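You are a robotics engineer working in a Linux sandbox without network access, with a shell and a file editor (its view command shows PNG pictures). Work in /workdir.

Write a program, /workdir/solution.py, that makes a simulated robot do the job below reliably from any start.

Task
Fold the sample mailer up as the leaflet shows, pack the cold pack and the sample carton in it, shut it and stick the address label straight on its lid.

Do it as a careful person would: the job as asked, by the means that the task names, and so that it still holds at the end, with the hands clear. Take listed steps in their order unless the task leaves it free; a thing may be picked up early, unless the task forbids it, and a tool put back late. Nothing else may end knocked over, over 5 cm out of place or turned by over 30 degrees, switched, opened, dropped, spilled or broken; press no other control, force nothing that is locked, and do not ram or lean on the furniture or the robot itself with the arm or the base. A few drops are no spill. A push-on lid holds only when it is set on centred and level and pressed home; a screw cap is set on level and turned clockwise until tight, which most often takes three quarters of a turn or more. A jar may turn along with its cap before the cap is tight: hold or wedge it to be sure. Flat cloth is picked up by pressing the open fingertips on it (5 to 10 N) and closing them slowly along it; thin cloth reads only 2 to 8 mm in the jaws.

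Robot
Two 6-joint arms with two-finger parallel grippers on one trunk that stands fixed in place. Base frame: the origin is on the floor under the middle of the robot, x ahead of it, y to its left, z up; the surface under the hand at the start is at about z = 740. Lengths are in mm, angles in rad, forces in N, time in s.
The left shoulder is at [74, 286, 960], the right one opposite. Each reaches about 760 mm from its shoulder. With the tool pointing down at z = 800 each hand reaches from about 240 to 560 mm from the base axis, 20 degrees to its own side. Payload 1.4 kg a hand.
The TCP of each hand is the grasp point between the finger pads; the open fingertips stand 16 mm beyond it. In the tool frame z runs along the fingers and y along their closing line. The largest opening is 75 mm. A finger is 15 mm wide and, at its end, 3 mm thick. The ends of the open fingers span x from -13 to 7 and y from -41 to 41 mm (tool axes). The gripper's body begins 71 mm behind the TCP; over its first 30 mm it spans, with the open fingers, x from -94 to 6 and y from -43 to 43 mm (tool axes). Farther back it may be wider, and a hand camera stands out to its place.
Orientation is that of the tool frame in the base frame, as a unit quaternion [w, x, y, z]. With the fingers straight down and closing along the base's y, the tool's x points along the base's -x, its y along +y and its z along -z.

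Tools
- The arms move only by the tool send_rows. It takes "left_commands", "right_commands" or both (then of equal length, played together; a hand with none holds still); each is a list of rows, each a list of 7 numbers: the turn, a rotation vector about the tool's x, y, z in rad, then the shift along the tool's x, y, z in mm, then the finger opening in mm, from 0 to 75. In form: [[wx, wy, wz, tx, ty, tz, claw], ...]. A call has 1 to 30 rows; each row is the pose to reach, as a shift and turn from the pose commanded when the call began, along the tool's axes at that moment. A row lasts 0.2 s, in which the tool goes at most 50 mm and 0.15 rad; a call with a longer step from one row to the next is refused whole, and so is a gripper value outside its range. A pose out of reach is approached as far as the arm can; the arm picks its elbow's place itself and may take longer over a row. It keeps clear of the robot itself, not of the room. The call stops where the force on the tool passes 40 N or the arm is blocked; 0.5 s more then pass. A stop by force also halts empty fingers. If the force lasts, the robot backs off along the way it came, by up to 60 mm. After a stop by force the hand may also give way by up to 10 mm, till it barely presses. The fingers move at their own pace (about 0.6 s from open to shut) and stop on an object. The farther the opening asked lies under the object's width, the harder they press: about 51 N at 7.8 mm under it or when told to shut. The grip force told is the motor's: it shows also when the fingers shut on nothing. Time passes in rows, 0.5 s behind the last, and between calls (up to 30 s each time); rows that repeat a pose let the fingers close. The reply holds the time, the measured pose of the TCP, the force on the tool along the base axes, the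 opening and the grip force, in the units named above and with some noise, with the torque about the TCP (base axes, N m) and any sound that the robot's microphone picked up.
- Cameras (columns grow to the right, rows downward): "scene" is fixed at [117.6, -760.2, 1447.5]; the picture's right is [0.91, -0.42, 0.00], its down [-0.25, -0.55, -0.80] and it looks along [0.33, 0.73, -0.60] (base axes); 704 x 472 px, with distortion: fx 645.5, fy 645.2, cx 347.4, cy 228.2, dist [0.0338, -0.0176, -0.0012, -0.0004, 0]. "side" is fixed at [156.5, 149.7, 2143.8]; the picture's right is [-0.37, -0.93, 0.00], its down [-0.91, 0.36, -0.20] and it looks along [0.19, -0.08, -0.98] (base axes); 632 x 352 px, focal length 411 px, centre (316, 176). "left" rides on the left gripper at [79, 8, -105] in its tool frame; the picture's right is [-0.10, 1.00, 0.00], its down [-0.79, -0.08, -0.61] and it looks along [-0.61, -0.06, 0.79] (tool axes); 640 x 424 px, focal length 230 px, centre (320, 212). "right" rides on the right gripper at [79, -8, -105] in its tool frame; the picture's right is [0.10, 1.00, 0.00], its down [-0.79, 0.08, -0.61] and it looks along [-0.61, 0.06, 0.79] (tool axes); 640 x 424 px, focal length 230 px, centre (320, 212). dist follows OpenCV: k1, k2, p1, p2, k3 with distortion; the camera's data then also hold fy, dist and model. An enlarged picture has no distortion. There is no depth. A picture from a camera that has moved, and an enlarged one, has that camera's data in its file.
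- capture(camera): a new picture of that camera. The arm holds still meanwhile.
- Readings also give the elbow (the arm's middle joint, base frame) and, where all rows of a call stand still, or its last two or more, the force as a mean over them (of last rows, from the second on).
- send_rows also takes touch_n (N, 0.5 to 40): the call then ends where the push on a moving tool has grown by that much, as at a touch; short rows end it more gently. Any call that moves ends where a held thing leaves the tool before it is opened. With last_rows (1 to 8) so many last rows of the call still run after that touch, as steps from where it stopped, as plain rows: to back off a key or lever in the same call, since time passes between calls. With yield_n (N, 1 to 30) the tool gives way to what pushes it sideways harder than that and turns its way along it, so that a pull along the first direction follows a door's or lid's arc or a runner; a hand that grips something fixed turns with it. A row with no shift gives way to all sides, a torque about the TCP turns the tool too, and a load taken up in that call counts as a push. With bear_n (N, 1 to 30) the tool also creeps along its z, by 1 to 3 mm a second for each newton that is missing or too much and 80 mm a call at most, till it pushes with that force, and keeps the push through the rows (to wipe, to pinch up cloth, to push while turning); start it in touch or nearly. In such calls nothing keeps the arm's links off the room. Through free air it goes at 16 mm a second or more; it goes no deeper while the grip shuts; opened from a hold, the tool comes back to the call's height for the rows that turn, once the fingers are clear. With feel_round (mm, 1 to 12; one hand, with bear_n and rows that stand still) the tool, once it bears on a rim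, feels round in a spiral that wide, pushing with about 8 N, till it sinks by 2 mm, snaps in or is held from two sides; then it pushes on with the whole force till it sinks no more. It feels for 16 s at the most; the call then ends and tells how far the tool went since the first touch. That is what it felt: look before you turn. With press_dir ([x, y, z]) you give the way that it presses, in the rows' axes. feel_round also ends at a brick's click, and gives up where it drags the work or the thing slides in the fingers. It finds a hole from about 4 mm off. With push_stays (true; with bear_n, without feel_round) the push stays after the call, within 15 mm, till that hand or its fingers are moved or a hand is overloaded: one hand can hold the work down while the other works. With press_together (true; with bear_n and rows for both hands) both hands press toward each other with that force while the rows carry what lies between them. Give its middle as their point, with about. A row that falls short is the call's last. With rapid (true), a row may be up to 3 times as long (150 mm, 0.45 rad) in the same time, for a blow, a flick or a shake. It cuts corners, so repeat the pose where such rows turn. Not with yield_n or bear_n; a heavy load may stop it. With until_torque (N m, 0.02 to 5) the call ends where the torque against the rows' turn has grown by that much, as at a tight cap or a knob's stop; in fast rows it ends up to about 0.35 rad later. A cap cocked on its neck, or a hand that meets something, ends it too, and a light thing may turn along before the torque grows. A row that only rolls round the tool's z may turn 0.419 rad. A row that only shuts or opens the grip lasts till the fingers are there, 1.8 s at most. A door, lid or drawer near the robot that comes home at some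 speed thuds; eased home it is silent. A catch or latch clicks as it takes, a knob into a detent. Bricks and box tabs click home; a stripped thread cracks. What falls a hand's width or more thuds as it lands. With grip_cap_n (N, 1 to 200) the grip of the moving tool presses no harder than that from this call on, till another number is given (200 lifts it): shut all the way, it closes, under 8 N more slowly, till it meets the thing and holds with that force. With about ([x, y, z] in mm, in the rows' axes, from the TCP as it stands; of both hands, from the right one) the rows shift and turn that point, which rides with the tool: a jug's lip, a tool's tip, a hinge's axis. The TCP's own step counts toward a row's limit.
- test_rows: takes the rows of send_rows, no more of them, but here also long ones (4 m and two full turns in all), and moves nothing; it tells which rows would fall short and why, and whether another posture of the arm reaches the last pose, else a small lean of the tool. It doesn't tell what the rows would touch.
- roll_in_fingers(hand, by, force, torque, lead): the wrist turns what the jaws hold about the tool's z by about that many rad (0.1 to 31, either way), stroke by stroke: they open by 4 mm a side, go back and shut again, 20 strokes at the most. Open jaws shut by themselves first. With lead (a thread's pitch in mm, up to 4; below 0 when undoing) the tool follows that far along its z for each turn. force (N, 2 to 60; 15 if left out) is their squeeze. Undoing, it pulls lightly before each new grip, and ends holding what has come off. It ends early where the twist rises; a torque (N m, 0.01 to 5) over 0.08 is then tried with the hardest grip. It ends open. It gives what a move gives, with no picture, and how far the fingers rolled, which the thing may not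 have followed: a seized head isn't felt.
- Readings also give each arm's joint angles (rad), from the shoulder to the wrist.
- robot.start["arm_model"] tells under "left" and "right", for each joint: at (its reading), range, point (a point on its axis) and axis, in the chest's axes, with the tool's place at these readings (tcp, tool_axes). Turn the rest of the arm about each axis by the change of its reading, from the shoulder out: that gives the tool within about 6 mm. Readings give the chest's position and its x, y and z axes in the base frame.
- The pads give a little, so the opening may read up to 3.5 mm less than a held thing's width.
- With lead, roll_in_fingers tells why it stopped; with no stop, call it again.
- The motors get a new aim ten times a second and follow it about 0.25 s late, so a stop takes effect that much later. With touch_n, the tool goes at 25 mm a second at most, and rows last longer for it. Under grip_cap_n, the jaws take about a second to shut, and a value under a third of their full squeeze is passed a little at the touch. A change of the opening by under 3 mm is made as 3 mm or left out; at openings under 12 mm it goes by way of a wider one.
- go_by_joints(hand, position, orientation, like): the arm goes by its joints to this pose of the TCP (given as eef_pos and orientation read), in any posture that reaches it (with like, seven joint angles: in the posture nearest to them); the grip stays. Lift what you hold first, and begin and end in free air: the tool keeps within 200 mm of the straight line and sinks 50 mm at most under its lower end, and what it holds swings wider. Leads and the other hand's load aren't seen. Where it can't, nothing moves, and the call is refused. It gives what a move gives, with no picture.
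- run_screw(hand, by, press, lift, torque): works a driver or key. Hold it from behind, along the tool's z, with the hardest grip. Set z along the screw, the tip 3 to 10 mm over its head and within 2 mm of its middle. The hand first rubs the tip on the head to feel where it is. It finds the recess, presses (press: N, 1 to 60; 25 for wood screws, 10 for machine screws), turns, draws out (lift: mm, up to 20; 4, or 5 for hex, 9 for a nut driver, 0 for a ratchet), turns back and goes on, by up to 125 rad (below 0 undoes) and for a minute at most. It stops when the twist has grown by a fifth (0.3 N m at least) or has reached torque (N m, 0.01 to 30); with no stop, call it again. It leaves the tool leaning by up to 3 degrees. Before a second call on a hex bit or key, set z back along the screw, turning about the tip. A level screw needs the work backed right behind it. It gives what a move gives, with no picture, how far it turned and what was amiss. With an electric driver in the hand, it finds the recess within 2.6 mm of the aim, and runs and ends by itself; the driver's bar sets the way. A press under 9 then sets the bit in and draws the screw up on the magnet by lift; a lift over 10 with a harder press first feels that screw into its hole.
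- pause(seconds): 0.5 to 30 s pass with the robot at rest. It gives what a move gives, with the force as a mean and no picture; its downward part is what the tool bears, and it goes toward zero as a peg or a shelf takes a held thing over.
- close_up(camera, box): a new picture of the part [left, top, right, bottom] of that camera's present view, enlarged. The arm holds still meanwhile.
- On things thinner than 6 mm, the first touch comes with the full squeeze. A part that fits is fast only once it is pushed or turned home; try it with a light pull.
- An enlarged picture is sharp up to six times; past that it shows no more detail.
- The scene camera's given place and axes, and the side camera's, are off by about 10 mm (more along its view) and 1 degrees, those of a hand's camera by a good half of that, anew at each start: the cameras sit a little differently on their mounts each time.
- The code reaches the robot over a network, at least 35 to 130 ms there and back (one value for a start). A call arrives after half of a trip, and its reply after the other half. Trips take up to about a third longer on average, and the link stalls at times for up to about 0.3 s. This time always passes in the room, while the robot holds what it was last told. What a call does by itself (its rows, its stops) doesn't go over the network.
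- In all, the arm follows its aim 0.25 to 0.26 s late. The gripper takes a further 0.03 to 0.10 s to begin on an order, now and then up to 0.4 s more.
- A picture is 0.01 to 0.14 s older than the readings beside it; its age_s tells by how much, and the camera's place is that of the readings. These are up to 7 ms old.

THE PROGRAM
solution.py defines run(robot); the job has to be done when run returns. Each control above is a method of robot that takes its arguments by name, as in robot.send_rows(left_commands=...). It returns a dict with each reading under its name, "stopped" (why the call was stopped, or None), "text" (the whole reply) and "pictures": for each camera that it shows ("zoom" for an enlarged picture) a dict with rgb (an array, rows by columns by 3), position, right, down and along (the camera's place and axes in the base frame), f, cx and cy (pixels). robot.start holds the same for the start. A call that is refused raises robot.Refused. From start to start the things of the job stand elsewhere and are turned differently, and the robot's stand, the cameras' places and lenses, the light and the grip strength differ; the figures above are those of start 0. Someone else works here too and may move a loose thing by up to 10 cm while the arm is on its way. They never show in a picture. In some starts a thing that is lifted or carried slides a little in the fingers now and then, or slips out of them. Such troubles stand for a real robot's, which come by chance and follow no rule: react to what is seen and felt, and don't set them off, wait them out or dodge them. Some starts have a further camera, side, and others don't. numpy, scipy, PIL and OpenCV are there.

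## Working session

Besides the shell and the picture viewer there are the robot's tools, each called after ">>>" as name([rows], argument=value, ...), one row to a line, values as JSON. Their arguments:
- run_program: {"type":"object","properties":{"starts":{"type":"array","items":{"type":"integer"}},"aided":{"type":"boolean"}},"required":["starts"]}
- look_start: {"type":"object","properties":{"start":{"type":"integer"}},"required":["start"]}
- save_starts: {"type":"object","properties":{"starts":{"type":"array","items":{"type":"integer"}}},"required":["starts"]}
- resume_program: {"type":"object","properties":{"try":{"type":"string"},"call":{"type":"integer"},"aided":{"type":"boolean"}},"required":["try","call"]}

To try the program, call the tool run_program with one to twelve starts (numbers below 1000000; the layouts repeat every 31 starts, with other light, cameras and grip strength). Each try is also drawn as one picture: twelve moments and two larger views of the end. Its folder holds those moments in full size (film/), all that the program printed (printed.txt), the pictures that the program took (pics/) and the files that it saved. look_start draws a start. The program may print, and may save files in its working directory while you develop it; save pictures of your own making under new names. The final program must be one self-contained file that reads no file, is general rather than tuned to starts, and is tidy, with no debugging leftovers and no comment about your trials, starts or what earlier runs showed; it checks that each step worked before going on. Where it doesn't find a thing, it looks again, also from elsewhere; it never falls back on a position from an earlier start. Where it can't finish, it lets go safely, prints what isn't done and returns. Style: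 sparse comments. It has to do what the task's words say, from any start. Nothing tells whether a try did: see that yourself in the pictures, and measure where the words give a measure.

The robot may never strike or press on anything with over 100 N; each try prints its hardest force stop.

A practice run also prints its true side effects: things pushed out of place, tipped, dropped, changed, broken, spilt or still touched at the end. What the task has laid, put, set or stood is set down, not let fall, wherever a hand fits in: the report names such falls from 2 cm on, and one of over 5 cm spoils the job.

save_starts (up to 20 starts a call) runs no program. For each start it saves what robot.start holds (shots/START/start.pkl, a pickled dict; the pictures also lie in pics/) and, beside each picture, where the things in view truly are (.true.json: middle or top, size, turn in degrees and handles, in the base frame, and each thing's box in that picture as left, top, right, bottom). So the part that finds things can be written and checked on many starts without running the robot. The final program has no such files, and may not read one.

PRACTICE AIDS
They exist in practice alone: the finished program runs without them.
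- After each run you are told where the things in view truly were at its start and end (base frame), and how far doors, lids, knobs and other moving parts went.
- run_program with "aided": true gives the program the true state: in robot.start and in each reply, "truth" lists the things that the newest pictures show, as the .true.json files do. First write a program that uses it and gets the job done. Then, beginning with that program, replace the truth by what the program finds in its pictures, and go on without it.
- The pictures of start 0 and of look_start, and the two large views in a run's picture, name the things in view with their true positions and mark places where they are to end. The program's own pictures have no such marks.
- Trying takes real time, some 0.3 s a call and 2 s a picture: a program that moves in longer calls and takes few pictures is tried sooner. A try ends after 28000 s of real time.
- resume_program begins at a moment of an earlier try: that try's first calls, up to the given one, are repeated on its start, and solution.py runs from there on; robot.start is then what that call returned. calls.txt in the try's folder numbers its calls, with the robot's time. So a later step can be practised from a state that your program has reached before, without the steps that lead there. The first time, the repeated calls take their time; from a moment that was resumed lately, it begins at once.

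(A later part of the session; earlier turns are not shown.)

```bash
cd /workdir && cat src/c_vis.py && cat src/g_bench.py
```

```text
# ---------------------------------------------------------------- pictures

def grey_gains(rgb):
    """Factors for a camera's colours that make the table and the robot look grey."""
    pixels = cv2.resize(rgb.astype(np.float32), (80, 50), interpolation=cv2.INTER_AREA).reshape(-1, 3) + 1
    warmth = np.log(pixels[:, 0] / pixels[:, 2])
    grey = np.percentile(warmth, 25)
    for _ in range(5):
        near = abs(warmth - grey) < 0.12
        grey = np.median(warmth[near])
    return np.median(pixels[near, 1:2] / pixels[near], 0)


class View:
    """A picture with its camera, which stands where the calibration puts it."""

    def __init__(self, picture, name, rig):
        self.name, self.size = name, picture["rgb"].shape[1::-1]
        self.rgb = np.clip(picture["rgb"] * rig.gains[name] + 0.5, 0, 255).astype(np.uint8)
        self.focal = vec(picture["f"], picture.get("fy", picture["f"]))
        self.centre = vec(picture["cx"], picture["cy"]) - 0.5
        self.dist = picture.get("dist")
        U, _, V = np.linalg.svd(np.stack([picture[k] for k in ("right", "down", "along")], 1))
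        self.told = pose(U @ V, picture["position"])
        self.robot = [BEAM] + rig.arms["left"].solids() + rig.arms["right"].solids()
        if name in HANDS:
            arm = rig.arms[name]
            self.q = inverse(name, self.told @ inv(camera_mount(name)))
            self.q = arm.q if self.q is None else self.q
            self.sense, self.gap = arm.sense.copy(), arm.gap
            self.pose = arm.true(self.q) @ arm.mount
        else:
            self.pose = rig.mounts[name] @ self.told

    def pixels(self, X):
        """Pixels of points given in the camera's frame."""
        p = X[..., :2] / np.maximum(X[..., 2:], 1e-3)
        if self.dist is not None:
            k1, k2, p1, p2, k3 = self.dist
            x, y = p[..., 0], p[..., 1]
            r = np.minimum(x * x + y * y, 1.5)
            g = 1 + r * (k1 + r * (k2 + r * k3))
            p = np.stack([x * g + 2 * p1 * x * y + p2 * (r + 2 * x * x), y * g + p1 * (r + 2 * y * y) + 2 * p2 * x * y], -1)
        return p * self.focal + self.centre

    def project(self, X):
        return self.pixels(tf(inv(self.pose), X))

    def inside(self, uv, border=0):
        w, h = self.size
        return (uv[..., 0] > border) & (uv[..., 0] < w - 1 - border) & (uv[..., 1] > border) & (uv[..., 1] < h - 1 - border)

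    def open(self):
        """1 where the robot does not stand in the picture."""
        mask = np.ones(self.rgb.shape[:2], np.float32)
        lattice = np.stack(np.meshgrid(*[np.linspace(-1, 1, 6)] * 3), -1).reshape(-1, 3)
        for F, half in self.robot:
            X = tf(inv(F @ self.pose), lattice * half)
            if (X[:, 2] > 8).any() and (abs(tf(F, self.pose[:3, 3])) > half + 8).any():
                corners = np.clip(self.pixels(X[X[:, 2] > 8]), -3e4, 3e4).astype(np.int32)
                cv2.fillConvexPoly(mask, cv2.convexHull(corners), 0)
        return mask

    def mask(self, colour, level=0.52):
        r, g, b = np.moveaxis(cv2.GaussianBlur(self.rgb.astype(np.float32), (0, 0), 0.8), -1, 0)
        card = (r - b > 0.19 * r) & (r > 30) & (g > b) & (r > g)
        if colour == "white":
            least = np.minimum(r, b)
            return ((least > level * max(170, np.percentile(least, 99.7))) & ~card).astype(np.float32)
        return (card if colour == "card" else (b - r > 0.45 * b) & (b > 50)).astype(np.float32)


def sample(image, uv):
    points = np.clip(uv, -1e4, 1e4).reshape(-1, 2).astype(np.float32)
    grid = np.resize(points, (len(points) // 256 + 1, 256, 2))
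    values = cv2.remap(image, grid, None, cv2.INTER_LINEAR)
    return values.reshape(-1, *image.shape[2:])[:len(points)].reshape(uv.shape[:-1] + image.shape[2:])


def rectangle(x0, x1, y0, y1):
    return np.array([(x0, y0), (x0, y1), (x1, y1), (x1, y0)], float)


# The mailer's frame: origin under the middle of its floor, x to the right, y toward the lid.
HALF = [(0, -110.4), (4.2, -111.2), (7.8, -113.5), (10.2, -117.1), (11, -121.3), (86.3, -121.3), (86.3, -119.4),
        (115.1, -117.4), (140.4, -103.5), (140.4, -65.8), (138, -62), (141, -60.3), (152.8, -60.3), (152.8, -56),
        (220.1, -52.8), (220.1, -43), (222, -41), (222, -20), (220.1, -18.5), (220.1, 18.5), (222, 20), (222, 41),
        (220.1, 43), (220.1, 52.8), (152.8, 56), (152.8, 60.3), (141, 60.3), (138, 62), (140.4, 65.8),
        (140.4, 103.5), (115.1, 117.4), (86.3, 119.4), (86.3, 121.8), (82, 123.5), (86, 125.3), (94, 128.7),
        (104, 135.7), (114.2, 146.2), (123.8, 159.3), (131.8, 172.4), (131.8, 210.2), (78.4, 229.6), (78.3, 235.6),
        (73, 236.3), (73.1, 269), (71.5, 278.3), (66.8, 285.5), (59.3, 290.8), (51, 292.6)]
OUTLINE = np.array(HALF + [(-x, y) for x, y in HALF[:0:-1]])
SLOTS = [rectangle(x, x + 4.8, y, y + 24.7) for x in (79.7, -84.5) for y in (18.5, -43.2)]


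def edge_points(polygons, step=4.0, shortest=6.0):
    """Points along the polygons' sides, each with its side's direction."""
    points, directions = [], []
    for polygon in polygons:
        for a, b in zip(polygon, np.roll(polygon, -1, 0)):
            length = np.linalg.norm(b - a)
            if length >= shortest:
                n = max(1, int((length - 3) / step))
                for s in (np.arange(n) + 0.5) / n:
                    points.append(a + (b - a) * (1.5 + s * (length - 3)) / length)
                    directions.append((b - a) / length)
    return np.array(points), np.array(directions)


def table_grid(x0, x1, y0, y1, cell, z):
    x, y = np.meshgrid(np.arange(x0, x1, cell), np.arange(y0, y1, cell))
    return np.stack([x, y, np.full(x.shape, z)], -1)


def match(seen, grid, outline, yaws, near=None):
    """The score and the pose in which the outline covers most of what is seen on the grid, and its rim least."""
    cell = grid[0, 1, 0] - grid[0, 0, 0]
    half = int(np.linalg.norm(outline, axis=1).max() / cell) + 5
    seen = np.pad(seen.astype(np.float32), half)
    options = []
    for yaw in yaws:
        shape = np.zeros((2 * half + 1,) * 2, np.float32)
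        cv2.fillPoly(shape, [np.round(outline @ rz(yaw)[:2, :2].T / cell + half).astype(np.int32)], 1)
        rim = cv2.dilate(shape, np.ones((9, 9), np.uint8)) - shape
        scores = cv2.matchTemplate(seen, shape / shape.sum() - rim / max(shape.sum(), rim.sum()), cv2.TM_CCORR)
        if near is not None:
            scores -= np.linalg.norm(grid[..., :2] - near[:2, 3], axis=-1) > 130
        _, score, _, (i, j) = cv2.minMaxLoc(scores)
        options.append((score, flat(*grid[j, i, :2], yaw)))
    return best(options)


def search_blank(views, near=None):
    """The share of the flat blank that shows by the card's colour, and its rough pose."""
    grid = table_grid(0, 900, -500, 600, 5, TABLE + CARD)
    seen = np.max([sample(v.mask("card"), v.project(grid)) for v in views], 0)
    return match(seen, grid, OUTLINE, range(0, 360, 3) if near is None else yaw_of(near) + np.arange(-30, 31, 3), near)


def fit_blank(view, M, reaches=(30, 20, 12, 8, 5, 3, 3)):
    """Fits the flat blank's edges: its pose in the camera's frame, the fit's weight matrix, the edges matched."""
    P, D = edge_points([OUTLINE] + SLOTS)
    P, N, D = np.c_[P, np.full(len(P), CARD)], np.c_[D[:, 1], -D[:, 0], 0 * D[:, 0]], np.c_[D, 0 * D[:, 0]]
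    rgb = view.rgb.astype(np.float32)
    red, tint = cv2.GaussianBlur(rgb[..., 0], (0, 0), 0.7), cv2.GaussianBlur(rgb[..., 0] - rgb[..., 2], (0, 0), 1)
    CM, rows = inv(view.pose) @ M, np.arange(len(P))
    for reach in reaches:
        u = view.pixels(tf(CM, P))
        n = (view.pixels(tf(CM, P + D)) - u) @ [[0, -1], [1, 0]]
        n *= (np.sign(np.sum(n * (view.pixels(tf(CM, P + N)) - u), 1)) / (np.linalg.norm(n, axis=1) + 1e-9))[:, None]
        s = np.arange(-reach - 3, reach + 3.01, 0.5)
        a, c = (sample(image, u[:, None] + n[:, None] * s[:, None]) for image in (red, tint))
        drop = (a[:, 4:-8] - a[:, 8:-4]) * (c[:, :-12] > 0.15 * a[:, :-12])
        s = s[6:-6]
        k = np.argmax(drop * (1 - 0.3 * abs(s) / reach), 1)
        ok = view.inside(u, 4) & (drop[rows, k] > np.maximum(10, 0.2 * a[rows, k])) & (k > 0) & (k < len(s) - 1)
        if ok.sum() < 30:
            return CM, None, 0
        k = np.clip(k, 1, len(s) - 2)
        before, peak, after = drop[rows, k - 1], drop[rows, k], drop[rows, k + 1]
        found = u + n * (s[k] + 0.25 * np.clip((before - after) / np.minimum(before - 2 * peak + after, -1e-3), -2, 2))[:, None]
        for _ in range(5):
            def misses(v):
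                return np.sum((view.pixels(tf(CM @ twist(v), P[ok])) - found[ok]) * n[ok], 1)
            r = misses(np.zeros(6))
            J = np.stack([(misses(e * 1e-4) - r) / 1e-4 for e in np.eye(6)], 1)
            w = 1 / (1 + (6 * r / reach) ** 2) ** 2
            A = J.T @ (J * w[:, None])
            CM = CM @ twist(-np.linalg.solve(A + np.diag([100] * 3 + [1e-3] * 3) * reach, J.T @ (w * r)))
    return CM, A, int(np.sum(abs(r) < 0.8))


def find_blank(view, near):
    """The flat blank in a hand's picture: its pose in the camera's frame and that fit's weights, else None."""
    fits = [fit_blank(view, search_blank([view], near)[1]), fit_blank(view, near, (12, 8, 5, 3, 3))]
    CM, A, matched = max(fits, key=lambda fit: fit[2])
    return (CM, A) if matched >= 110 else None


def levelled(T):
    middle = tf(T, (0, 40, 0))
    return flat(*middle[:2], yaw_of(T)) @ shift(0, -40, 0)


def finger_ends(gap):
    return np.array([(5.5, s * (gap / 2 + 1.6), -0.8) for s in (-1, 1)])


def find_finger_ends(view, mount):
    """The pixels of the two open fingers' ends where they stand out against card, else None."""
    found, card = [], view.mask("card")
    for u, v in np.round(view.pixels(tf(inv(mount), finger_ends(view.gap)))).astype(int):
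        window = np.s_[v - 24:v + 24, u - 22:u + 22]
        red = cv2.resize(view.rgb[window][..., 0], None, fx=6, fy=6, interpolation=cv2.INTER_CUBIC)
        bright = np.median(red[np.kron(card[window], np.ones((6, 6))) > 0]) if card[window].mean() > 0.55 else 0
        _, labels, stats, _ = cv2.connectedComponentsWithStats((red < (bright + np.percentile(red, 3)) / 2).astype(np.uint8))
        reaching = [k for k in range(1, len(stats)) if stats[k, 1] + stats[k, 3] == len(red) and stats[k, 3] > 40]
        if len(reaching) != 1 or stats[reaching[0], 1] < 18:
            return None
        top = stats[reaching[0], 1]
        if not 6 < np.sum(labels[top + 9] == reaching[0]) < 32:
            return None
        column = np.nonzero(labels[top + 6] == reaching[0])[0].mean()
        found.append(((column + 0.5) / 6 - 0.5 + u - 22, top / 6 - 0.5 + v - 24))
    return np.array(found)


# Each loose thing: its colour, its length and width, and the height of its middle over the table.
LABEL, GOODS = "address label", ("cold pack", "sample carton")
THINGS = {"cold pack": ("blue", 100, 54, 9), "sample carton": ("white", 96, 52, 9.5), LABEL: ("white", 90, 44, 76)}


def corners_of(name):
    _, length, width, height = THINGS[name]
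    half = height if name in GOODS else 0
    return np.array([(*p, z) for p in rectangle(-length / 2, length / 2, -width / 2, width / 2) for z in (-half, half)])


def bounds(points):
    """The smallest rectangle round points: its pose, with x along it, and its sides."""
    middle, sides, angle = cv2.minAreaRect(np.float32(points))
    return flat(*middle, wrap(angle + 90 * (sides[1] > sides[0]), 180), 0), np.sort(sides)[::-1]


def sighting(view, name, near=None):
    """The pose of the patch with the thing's colour and size: in the plane of near, else on its side of the table."""
    colour, _, _, height = THINGS[name]
    plane = shift(0, 0, TABLE + height) if near is None else near
    region = (-90, 90, -70, 70) if near is not None else (150, 820, -620, -20) if height > 50 else (150, 820, -60, 760)
    grid, eye = table_grid(*region, 1, 0), tf(inv(plane), view.pose[:3, 3])
    pixels, disc = view.project(tf(plane, grid)), cv2.getStructuringElement(cv2.MORPH_ELLIPSE, (13, 13))
    for level in (0.52, 0.7):
        mask = (sample(view.mask(colour, level), pixels) > 0.5).astype(np.uint8)
        mask = cv2.morphologyEx(cv2.morphologyEx(mask, cv2.MORPH_CLOSE, disc), cv2.MORPH_OPEN, disc)
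        for contour in cv2.findContours(mask, cv2.RETR_EXTERNAL, cv2.CHAIN_APPROX_SIMPLE)[0]:
            seen, sides = bounds(contour[:, 0] + grid[0, 0, :2])
            T = seen
            for _ in range(3):
                X = tf(T, corners_of(name))
                drawn = tf(inv(seen), eye + (X - eye) * eye[2] / (eye[2] - X[:, 2:]))[:, :2]
                top, whole = [np.array([P.min(0), P.max(0)]) for P in (drawn[1::2], drawn)]
                least, most = np.ptp(top, axis=0), np.ptp(whole, axis=0)
                lit = np.clip((sides - least) / (most - least + 0.1), 0, 1)
                T = T @ shift(*-(top + lit * (whole - top)).mean(0), 0)
            slack = 4 + 1.5 * np.linalg.norm(T[:3, 3] - eye) / view.focal[0]
            square = cv2.contourArea(cv2.convexHull(contour)) > 0.8 * sides.prod()
            if square and max(*(least * (0.95, 1) - sides), *(sides - most)) < slack:
                return plane @ T
    return None


def find_straight_edge(views, images, region, length, turn):
    """How clearly, and where, the images rise along the base's x over a straight stretch of the table's plane."""
    grid = table_grid(*region, 4, TABLE)
    total, count = 0, 0
    for view, image in zip(views, images):
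        near, far = view.project(grid - (7, 0, 0)), view.project(grid + (7, 0, 0))
        shown = view.open() * (1 - cv2.dilate(view.mask("card"), np.ones((3, 3))))
        weight = (sample(shown, near) * sample(shown, far) > 0.99) * (tf(inv(view.pose), grid)[..., 2] > 50)
        total, count = total + weight * np.clip(sample(image, far) - sample(image, near), -1, 1), count + weight
    return match(total / (count + 0.5), grid, rectangle(-4, 4, -length / 2, length / 2), np.arange(-turn, turn + 1, 1.5))


def find_leaflet(views):
    return find_straight_edge(views, [v.mask("white") for v in views], (570, 900, -500, 600), 400, 21)


def find_table_edge(views):
    darkness = [-4 * np.log(cv2.GaussianBlur(v.rgb.mean(-1, dtype=np.float32), (0, 0), 1) + 5) for v in views]
    return find_straight_edge(views, darkness, (130, 350, -450, 550), 900, 6)


# ---------------------------------------------------------------- working on the mailer

# N mm a degree that the creases take while they spring.
STIFF = {"front": 5.5, "back": 5.5, "lid": 4.7, "tuck": 4.4, "ear": 1.7, "outer": 3.5, "top": 3.5, "inner": 3.5, "wing": 3.2}
FINGER = np.array([(x, s * (3 + 0.2 * d), -d) for d in range(0, 50, 2) for s in (-1, 1) for x in (7, 0, -8 - 0.2 * d)], float)


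def insisting(failure, tries=3):
    """Makes a step that tells whether it has worked be repeated until it has."""
    def wrap_step(step):
        @functools.wraps(step)
        def repeated(*args):
            for _ in range(tries):
                with contextlib.suppress(Miss):
                    if step(*args):
                        return
            raise Trouble(failure)
        return repeated
    return wrap_step


def other(hand):
    return HANDS[hand == "left"]


def hinged(y, angle):
    return about((0, y, 0), rx(angle))


def against(panel, angles, x, y, *attitude):
    """The pose in which the shut fingers touch the panel's outer face at this place."""
    T = tool(spot(panel, angles, x, y, 0), *attitude)
    F = frame(panel, angles)
    points, outline = tf(inv(F) @ T, FINGER), PANELS[panel][3].astype(np.float32)
    depth = max([z for x, y, z in points if cv2.pointPolygonTest(outline, (x, y), False) >= 0], default=0)
    return shift(*(-depth * F[:3, 2])) @ T


class Bench:
    """Moves given in the mailer's frame for the left hand; the right hand makes their mirror image."""

    def __init__(self, robot):
        self.rig, self.room = Rig(robot), Room()
        self.M, self.angles = None, dict.fromkeys(CREASES, 0.0)
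        self.survey, self.things = Survey(self.rig), {}
        self.stages, self.sites, self.swept, self.stage = None, None, None, 0
        self.watching, self.pull, self.fetching = set(), 2.0, False

    def moment(self, crease, angle):
        """What it takes to bend a crease this far from where it rests."""
        return STIFF[crease.split()[-1]] * max(0, min(angle - self.angles[crease], 0.443 * angle + 5))

    def bent(self, crease, angle):
        """Notes the set that a crease keeps after being bent this far."""
        self.angles[crease] = max(self.angles[crease], 0.557 * (angle - 9))

    def axes(self, hand):
        return self.M[:3, :3] * (SIDE[hand], 1, 1)

    def place(self, hand, T):
        return self.M @ for_hand(hand, T)

    def tip(self, hand):
        return for_hand(hand, inv(self.M) @ self.rig.tip(hand))

    def goal(self, hand):
        return for_hand(hand, inv(self.M) @ self.rig.arms[hand].goal)

    def gap(self, hand):
        return self.rig.arms[hand].gap

    def pinches(self, hand):
        """Whether the shut fingers have card between them."""
        return self.rig.arms[hand].claw == 0 and 1 < self.gap(hand) < 12

    def do(self, hand, legs, free=False, braced=False, **options):
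        """Follows legs; when braced, the other hand pushes back as it holds the mailer."""
        legs = [(None if T is None else self.place(hand, T), step, self.axes(hand) @ force, claw, hold)
                for T, step, force, claw, hold in legs]
        return self.rig.follow(hand, legs, free, other(hand) if braced else None, **options)

    def solids(self, hand, but=None):
        """All that this hand has to keep clear of."""
        return [TABLETOP] + self.room.solids(but) + mailer_solids(self.M, self.angles) + self.rig.arms[other(hand)].solids()

    def carry(self, hand, T, load=None, claw=None):
        """Takes the hand through free air to a pose given in the base frame; tells whether it has got there."""
        arm, idle, self.watching = self.rig.arms[hand], self.watching - {hand}, set()
        for watcher in idle:
            self.travel(watcher, park(watcher))
        if arm.astray:
            with contextlib.suppress(self.rig.robot.Refused):
                self.rig.jump(hand, arm.goal)
        arm.trim, gap = np.zeros(6), round(max(arm.gap, claw or 0))
        way = plan_way(hand, arm.goal, T, self.solids(hand), gap, load)
        done = self.rig.follow(hand, [to(P, 0, claw=claw) for P in way] + [to()], free=True)
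        if abs(arm.command - arm.q).max() > 0.07:
            arm.goal, arm.astray, done = arm.true(), True, False
        return done

    def travel(self, hand, T, claw=None):
        there = max(apart(T, self.rig.arms[hand].goal)) < 0.01 and claw in (None, self.rig.arms[hand].claw)
        if not (there or self.carry(hand, T, claw=claw) or self.carry(hand, T, claw=claw)):
            raise Trouble(f"the {hand} hand was stopped on its way")

    def held(self):
        return any(arm.force.any() or self.pinches(hand) for hand, arm in self.rig.arms.items())

    def lies_still(self):
        """Whether the cameras, as they now stand, show the mailer where it was."""
        M, _, share = fit_mailer(self.pictures(35), self.M, self.angles, ())
        distance, turn = apart(M, self.M)
        return share > 0.52 and distance < 5 and turn < 0.045

    def approach(self, hand, claw, start, *legs):
        """Travels to a pose in the mailer's frame, makes sure that the mailer is still there, and goes on in free air."""
        for last in (False, True):
            if not self.held():
                fetch(self, 35)
            self.travel(hand, self.place(hand, start), claw)
            if last or self.held() or self.lies_still():
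                break
            self.look([hand])
        if not self.do(hand, legs, free=True) or apart(self.tip(hand), self.goal(hand))[0] > 12:
            self.do(hand, [to(leg[0], 12) for leg in legs[-2::-1] if leg[0] is not None] + [to(start, 15)])
            self.look([hand])
            raise Miss(f"something is in the {hand} hand's way")

    def eased(self, hand):
        """Legs that take the push off."""
        return [to(force=self.axes(hand).T @ self.rig.arms[hand].force * 0.4), to()]

    def hold(self, hand, T, force):
        """Sets the shut fingers down at T and bears on it; where they slip off, they come down farther in."""
        self.lift_off(hand)
        for _ in range(3):
            with contextlib.suppress(Miss):
                self.approach(hand, 0, raised(T, 45), to(raised(T, 12), 20, hold=1))
                self.rig.settle(hand, 2)
                borne = self.do(hand, [to(T, 4), to(force=-force / 2 * UP), to(force=-force * UP, hold=1)])
                sunk = T[2, 3] - self.tip(hand)[2, 3]
                if borne and sunk < 18:
                    return sunk
                self.do(hand, [to(self.tip(hand)), to(raised(self.tip(hand), sunk + 30), 12)])
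                T = shift(2.5, 0, 0) @ T
        raise Trouble("the mailer could not be held down")

    def lift_off(self, hand, height=30):
        if self.rig.arms[hand].force.any():
            self.do(hand, self.eased(hand) + [to(raised(self.goal(hand), height), 12)])

    def let_go(self, hand, claw=30, distance=75):
        self.do(hand, self.eased(hand) + [to(claw=claw, hold=3), to(backed(self.goal(hand), distance), 12)], grip_cap_n=200)

    def sweep(self, hand, stages, step=5):
        """Follows stages of (pose, panel axes, push in those axes), adding what the push falls short."""
        extra = np.zeros(3)
        for stage in stages:
            self.do(hand, [to(T, step, R @ (push + extra)) for T, R, push in stage], braced=True)
            _, R, push = stage[-1]
            short = R.T @ self.axes(hand).T @ self.rig.shortfall(hand)
            extra = np.clip(extra + 0.8 * short, (-2, -2, -0.6 * push[2]), (2, 2, 2 + 0.6 * push[2]))

    def next_stage(self):
        self.stage += 1

    def off_site(self, within):
        distance, turn = apart(self.M, self.sites[self.stage])
        return max(distance, 180 * turn) > within

    def shove(self, hand, press=12):
        """Takes the mailer to its site with the hand that grips it; tells whether the hand still has it."""
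        site = self.sites[self.stage]
        for _ in range(2):
            if self.off_site(9) and self.pinches(hand):
                self.travel(other(hand), park(other(hand)))
                grip = pose(self.goal(hand)[:3, :3], self.tip(hand)[:3, 3])
                there = for_hand(hand, inv(self.M) @ site @ for_hand(hand, grip))
                self.do(hand, self.eased(hand) + [to(raised(grip, 5), 3), to(raised(there, 5), 7, hold=1)])
                self.M = site if self.pinches(hand) else between(self.M, site, 0.5)
                if self.pinches(hand):
                    self.rig.settle(hand, 2)
                    self.do(hand, [to(grip, 3, hold=1), to(force=-press * UP, hold=1)])
                    self.look([other(hand)])
        return self.pinches(hand)

    def move_on(self, hand, take, press=12):
        """Brings the mailer to the site of the next stage. Where it slips from the hand, it is taken anew."""
        self.next_stage()
        for _ in range(3):
            if self.shove(hand, press):
                return self.do(hand, [to(force=-press * UP, hold=1)])
            self.let_go(hand, 38)
            self.look(HANDS, "front")
            take(self, hand)
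        raise Trouble("the mailer slips from the fingers")

    def lookout(self, hand, headings=(15, 30, 0, 45)):
        """Takes the hand to where its camera sees the mailer from the side and above."""
        options = [(0.1, park(hand))]
        for k, heading in enumerate(headings):
            for back, height in ((105, 215), (140, 200), (70, 250), (200, 190)):
                T = self.place(hand, shift(0, 20, 0) @ pose(rz(heading)) @ tool((-back, 0, height), 0, 22))
                options.append((ease(hand, [T], self.solids(hand), hull(60)) - k / 30 - abs(back - 105) / 700, T))
        T, watching, self.watching = best(options)[1], self.watching, set()
        if apart(T, self.rig.arms[hand].goal)[0] > 30:
            self.carry(hand, T, claw=60)
        self.watching = watching | {hand}

    def pictures(self, room, loose=()):
        sprung = {**self.angles, "lid": 0} if "lid" in loose else self.angles
        shapes = [mailer_points(self.M, angles) for angles in (self.angles, sprung)]
        points = np.vstack([np.vstack(shapes) + d for d in room * np.vstack([np.eye(3), -np.eye(3)[:2]])])
        return [view for view in (self.rig.zoom(name, points) for name in (*HANDS, *self.rig.mounts)) if view]

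    def look(self, hands, *loose):
        """Finds the mailer's place and angles anew; the hands named are free to go and look.

        With no hand free, unclear pictures leave all as it was expected.
        """
        for far, headings in ((False, (15, 30, 0, 45)), (True, (15, 30, 0, 45)), (True, (60, 75, 45))):
            for hand in hands:
                self.lookout(hand, headings)
            M, angles, share = fit_mailer(self.pictures(130 if far else 35, loose), self.M, self.angles, loose, far)
            if share > 0.52:
                self.M, self.angles = M, angles
            if share > 0.52 or not hands:
                return
        raise Trouble("the mailer does not lie as expected")


class StandIn:
    """A rig that moves nothing, on which all goes well, and which notes the poses asked of it."""

    def __init__(self):
        self.arms, self.poses, self.heard = {hand: Arm(hand) for hand in HANDS}, [], ""
        for hand, arm in self.arms.items():
            arm.goal = park(hand)

    def follow(self, hand, legs, *_, **__):
        arm = self.arms[hand]
        for T, _, force, claw, _ in legs:
            arm.goal, arm.claw = arm.goal if T is None else T, arm.claw if claw is None else claw
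            arm.force, arm.gap, self.heard = force, max(arm.claw, CARD), "click"
            if not any(h == hand and max(apart(P, arm.goal) * vec(1, 100)) < 14 for h, P, _ in self.poses):
                self.poses.append((hand, arm.goal, round(arm.claw)))
        return True

    def tip(self, hand):
        return self.arms[hand].goal

    def shortfall(self, _):
        return np.zeros(3)

    def settle(self, *_):
        pass

    def wait(self, _):
        pass


class Rehearsal(Bench):
    """Goes through the folding without the robot, to learn the poses of each stage and the room that it takes."""

    def __init__(self, steps):
        self.rig, self.M, self.angles, self.stage = StandIn(), np.eye(4), dict.fromkeys(CREASES, 0.0), 0
        self.stages, self.fetching = [(self.rig.poses, mailer_points(self.M, self.angles))], False
        for step in steps:
            step(self)

    def next_stage(self):
        self.rig.poses = [(hand, arm.goal, round(arm.claw)) for hand, arm in self.rig.arms.items() if arm.force.any()]
        self.stages.append((self.rig.poses, mailer_points(self.M, self.angles)))

    def off_site(self, _):
        return False

    def shove(self, *_):
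        return True

    def lies_still(self):
        return True

    def travel(self, hand, T, claw=None):
        self.rig.follow(hand, [to(T, claw=claw)])

    def lookout(self, *_):
        pass

    def look(self, *_):
        pass
```

```bash
cd /workdir && cat src/k_shut.py src/m_run.py dev/x3.py dev/lg.sh && ls runs | grep '^110'
```

```text
# ---------------------------------------------------------------- shutting the lid

@insisting("the lid could not be gripped")
def hold_lid(b):
    grip = frame("lid", b.angles) @ inv(frame("lid", {"back": 90})) @ tool((-62, 59, 122), 0, 70)
    b.approach("right", 40, backed(grip, 95), to(grip, 12, hold=1))
    b.do("right", [to(claw=0, hold=4)])
    held = b.pinches("right")
    if not held:
        b.let_go("right", 40, 95)
    b.look(["left"], "lid")
    return held


def flap_leg(b, crease, angle):
    """The leg that brings a flap of the lid to this angle with one finger, the other one behind the lid."""
    model = crease.replace("right", "left")
    angles, gap = {**b.angles, model: angle}, np.interp(angle, (80, 115, 140, 172), (75, 52, 38, 8))
    x, y, tilt, lever = (-48, 278.8, 64, 42) if crease == "tuck" else (-114.7, 174, 70, 38)
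    T = tool(spot(model, angles, x, y, 0), np.interp(angle, (40, 140), (20, 0)), tilt)
    T = T @ shift(0, gap / 2 + np.interp(angle, (0, 60, 120), (7, 3, 0)), 0)
    force = b.moment(crease, angle) / lever * np.interp(angle, (115, 140), (1, 0))
    return to(T, 9, frame(model, angles)[:3, 2] * force, claw=gap)


FLAP_STAGES = (0, 20, 40, 60, 70, 80, 90, 102, 115, 128, 140, 156)


def fold_flap(b, hand, crease):
    """Bends a flap toward the lid and keeps both between the fingers. The left wing is pinched flat, for a firm hold."""
    end = {"tuck": 122, "left wing": 172, "right wing": 155}[crease]
    start = flap_leg(b, crease, min(-28, b.angles[crease] - 20))[0]
    b.approach(hand, 75, backed(start, 50), to(start, 15))
    b.do(hand, [flap_leg(b, crease, k) for k in FLAP_STAGES if k < end - 5], braced=True)
    T, _, push, claw, _ = flap_leg(b, crease, end)
    b.do(hand, [to(T, 5, push - UP, claw if end < 170 else 0, hold=4)])
    b.angles[crease] = end


def release_flap(b, hand, crease):
    """Lets the flap spring back slowly, so that it keeps its set."""
    end, rest = b.angles[crease], 0.557 * b.angles[crease]
    legs = [flap_leg(b, crease, k) for k in FLAP_STAGES[::-1] if rest - 30 < k < end - 5]
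    b.do(hand, [to(T, 6, claw=claw, hold=1) for T, _, _, claw, _ in legs] + [to(backed(legs[-1][0], 55), 20)])
    b.angles[crease] = rest


@insisting("the lid's flaps do not stay in")
def fold_flaps(b):
    """Folds the wings square. The tuck flap is left wider, for its spring is what keeps the lid shut."""
    fresh = b.angles["right wing"] < 35
    if fresh:
        hold_lid(b)
    else:
        fold_flap(b, "right", "right wing")
    if b.angles["tuck"] < 52:
        fold_flap(b, "left", "tuck")
        release_flap(b, "left", "tuck")
        b.look(["left"], "tuck", "lid")
    fold_flap(b, "left", "left wing")
    if fresh:
        b.let_go("right", 40, 95)
        b.look([])
        fold_flap(b, "right", "right wing")
    b.look([])
    for hand in HANDS:
        release_flap(b, hand, hand + " wing")
    b.look(HANDS, "lid", "tuck", "left wing", "right wing")
    return min(b.angles["left wing"], b.angles["right wing"]) > 76 and b.angles["tuck"] > 50


def lower_lid(b):
    """Lowers the lid with its tuck flap pinched inward, so that this passes behind the front wall."""
    hinge = vec(0, 59, 64.5)

    def normal(angle):
        return frame("lid", {"back": 90, "lid": angle})[:3, 2]

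    def on_lid(angle, radius, gap, force, lean=0, more=0, hold=0):
        T = tool(spot("lid", {"back": 90, "lid": angle}, -22, 122.2 + radius, 0), 0, 14, 0, lean)
        return to(T @ shift(0, -gap / 2, 0), 7, force * normal(angle) + more, gap, hold)

    def astride(angle, tuck, wider=0, hold=0):
        """One finger on the lid and one on the flap, with the push that the two creases take."""
        angles = {"back": 90, "lid": angle, "tuck": tuck}
        contact = spot("tuck", angles, -22, 271, 0)
        span = spot("lid", angles, -22, 200, 0) - contact
        push = frame("tuck", angles)[:3, 2] * b.moment("tuck", tuck) / 34
        force = (b.moment("lid", angle) - np.cross(contact - hinge, push)[0]) / 77.8
        lean = np.degrees(np.arctan2(span[2], span[1]))
        return on_lid(angle, 77.8, min(75, np.linalg.norm(span) + wider), force, lean, push, hold)

    def touch():
        _, y, z = tf(b.tip("left"), (0, b.gap("left") / 2, 0)) - hinge
        return np.degrees(np.arctan2(-y, z)), np.hypot(y, z)

    b.hold("right", tool((-84, -25, 66), 0, 62, 90), 12)
    start = on_lid(min(0, b.angles["lid"]) - 8, 100, 75, 0)[0]
    b.approach("left", 75, backed(start, 50), to(start, 12))
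    creasing = (0, 1), *((k, 2.5) for k in range(10, 71, 10)), (55, 1), (35, 0)
    b.do("left", [on_lid(k, 100, 75, force) for k, force in creasing], braced=True)
    b.bent("lid", 70)
    rest, first = min(80, b.angles["tuck"]), np.clip(b.angles["lid"], 48, 53)
    over, *_, gap, _ = astride(first - 6, rest, 16)
    b.do("left", [to(backed(over, 25), 12, claw=gap), to(over, 7)], free=True)
    b.rig.settle("left")
    b.do("left", [astride(first, rest, 8)], braced=True)
    pinching = [astride(first, k) for k in (80, 95, 110, 122)] + [astride(first, 122, -4, hold=3)]
    b.do("left", pinching, braced=True, grip_cap_n=14)
    if b.gap("left") > 44:
        b.do("left", [to(over, 6, claw=75), to(backed(over, 70), 12)], grip_cap_n=200)
        b.lift_off("right")
        return
    b.do("left", [astride(k, 122, -4) for k in np.linspace(first, 70, 5)[1:]], braced=True)
    (angle, radius), lean = touch(), np.degrees(np.arcsin(b.tip("left")[2, 1]))
    b.do("left", [on_lid(angle, radius, b.gap("left") + 8, 2.2, lean - 8), on_lid(angle + 1, radius, 52, 2.6, 12),
                  on_lid(angle + 3, radius, 70, 3, 4), on_lid(80, radius, 75, 4, 2)], braced=True, grip_cap_n=200)
    b.lift_off("right")
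    b.do("left", [on_lid(90, radius, 75, 6), to(force=-10 * UP, hold=2)])
    b.lift_off("left", 80)
    b.angles.update({"lid": 88, "tuck": 90})


@insisting("the lid does not shut", 5)
def shut_lid(b):
    if b.angles["lid"] < 68:
        lower_lid(b)
        b.look(HANDS, "lid", "tuck")
    if b.angles["lid"] < 68:
        return False
    home = b.hold("left", tool((-10, -42, 66), 0, 14), 16) > -1.5
    b.lift_off("left")
    b.angles.update({"lid": 91 if home else 82, "tuck": 89})
    b.look(HANDS)
    return home


# ---------------------------------------------------------------- the job

STEPS = [
    ("finding the things", survey_room),
    ("choosing where to work", choose_sites),
    ("laying the blank out", place_blank),
    ("raising the front and back walls", raise_walls),
    ("folding the ears in", fold_ears),
    ("rolling the side walls in", roll_sides),
    ("packing", pack_goods),
    ("folding the lid's flaps", fold_flaps),
    ("shutting the lid", shut_lid),
    ("sticking the label on", stick_label),
]


def withdraw(b):
    """Lets go of what the hands hold and takes them clear."""
    if b.rig.arms["left"].claw == 0 and b.gap("left") > 40:
        put_down(b)
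    for hand in HANDS:
        if b.rig.arms[hand].force.any() or b.pinches(hand):
            b.let_go(hand, 40, 60)
    with contextlib.suppress(Trouble):
        b.travel("right", park("right"), 75)
    for hand in HANDS:
        b.travel(hand, park(hand), 75)


def run(robot):
    b, todo = Bench(robot), list(STEPS)
    try:
        while todo:
            todo[0][1](b)
            todo.pop(0)
    except (Trouble, robot.Refused) as trouble:
        print(f"Stopped: {trouble}. Not done: {'; '.join(name for name, _ in todo)}.")
    try:
        withdraw(b)
    except (Trouble, robot.Refused) as trouble:
        print(f"The hands are not parked: {trouble}.")
# stress: first seating of each side is left undone, first laying of one good is too far forward
_seat=seat_tabs;SEEN=set()
def seat_tabs(b,hand):
    if isinstance(b,Rehearsal) or hand in SEEN: return _seat(b,hand)
    SEEN.add(hand);push=(1,4)[int(abs(ROBOT.start['left_eef_pos'][0])*10+(hand=='left'))%2]
    b.do(hand,[to(force=-push*UP,hold=3)]);flag('stub seat',hand,push,b.rig.heard);return 'click' in b.rig.heard
_lay=lay_down
def lay_down(b,place,y):
    pick=int(abs(ROBOT.start['left_eef_pos'][1])*10)%2
    if isinstance(b,Rehearsal) or 'laid' in SEEN or (place[0,3]>0)!=pick: return _lay(b,place,y)
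    SEEN.add('laid');flag('stub lay',place[0,3])
    b.do('left',[to(laying(place,y,6),4),to(laying(place,y-14,6),2,hold=1),to(laying(place,y-14),3),to(force=-3*UP,hold=1),to()])
traced('set_back');traced('press_top',lambda b,*a:b.rig.heard)
#!/bin/bash
# lg.sh RUN [from-pattern] [m]   (m: with moves)
f=/workdir/runs/$1/log.txt
sed -n "/${2:-=====}/,\$p" $f | grep -v -E '^\s+(File|~|\^)|^    [a-zA-Z~^]|^!! look|^Traceback' | { [ -z "$3" ] && grep -v -E '^   m[0-9]' || cat; } | sed -E 's/ (LFE|LBE|RFE|RBE|LO|RO|LT|LI|RT|RI|FW|BW)(8[7-9]|9[0-3])\b//g; s/  +/ /g; s/\[ /[/g; s/ le ri sc si//; s/ [0-9.]+s$//; s/ \| off$//' | cut -c1-170
110_start10
110_start128
110_start132
110_start135
110_start14
110_start144
110_start15
110_start16
110_start18
110_start19
110_start21
110_start98
```

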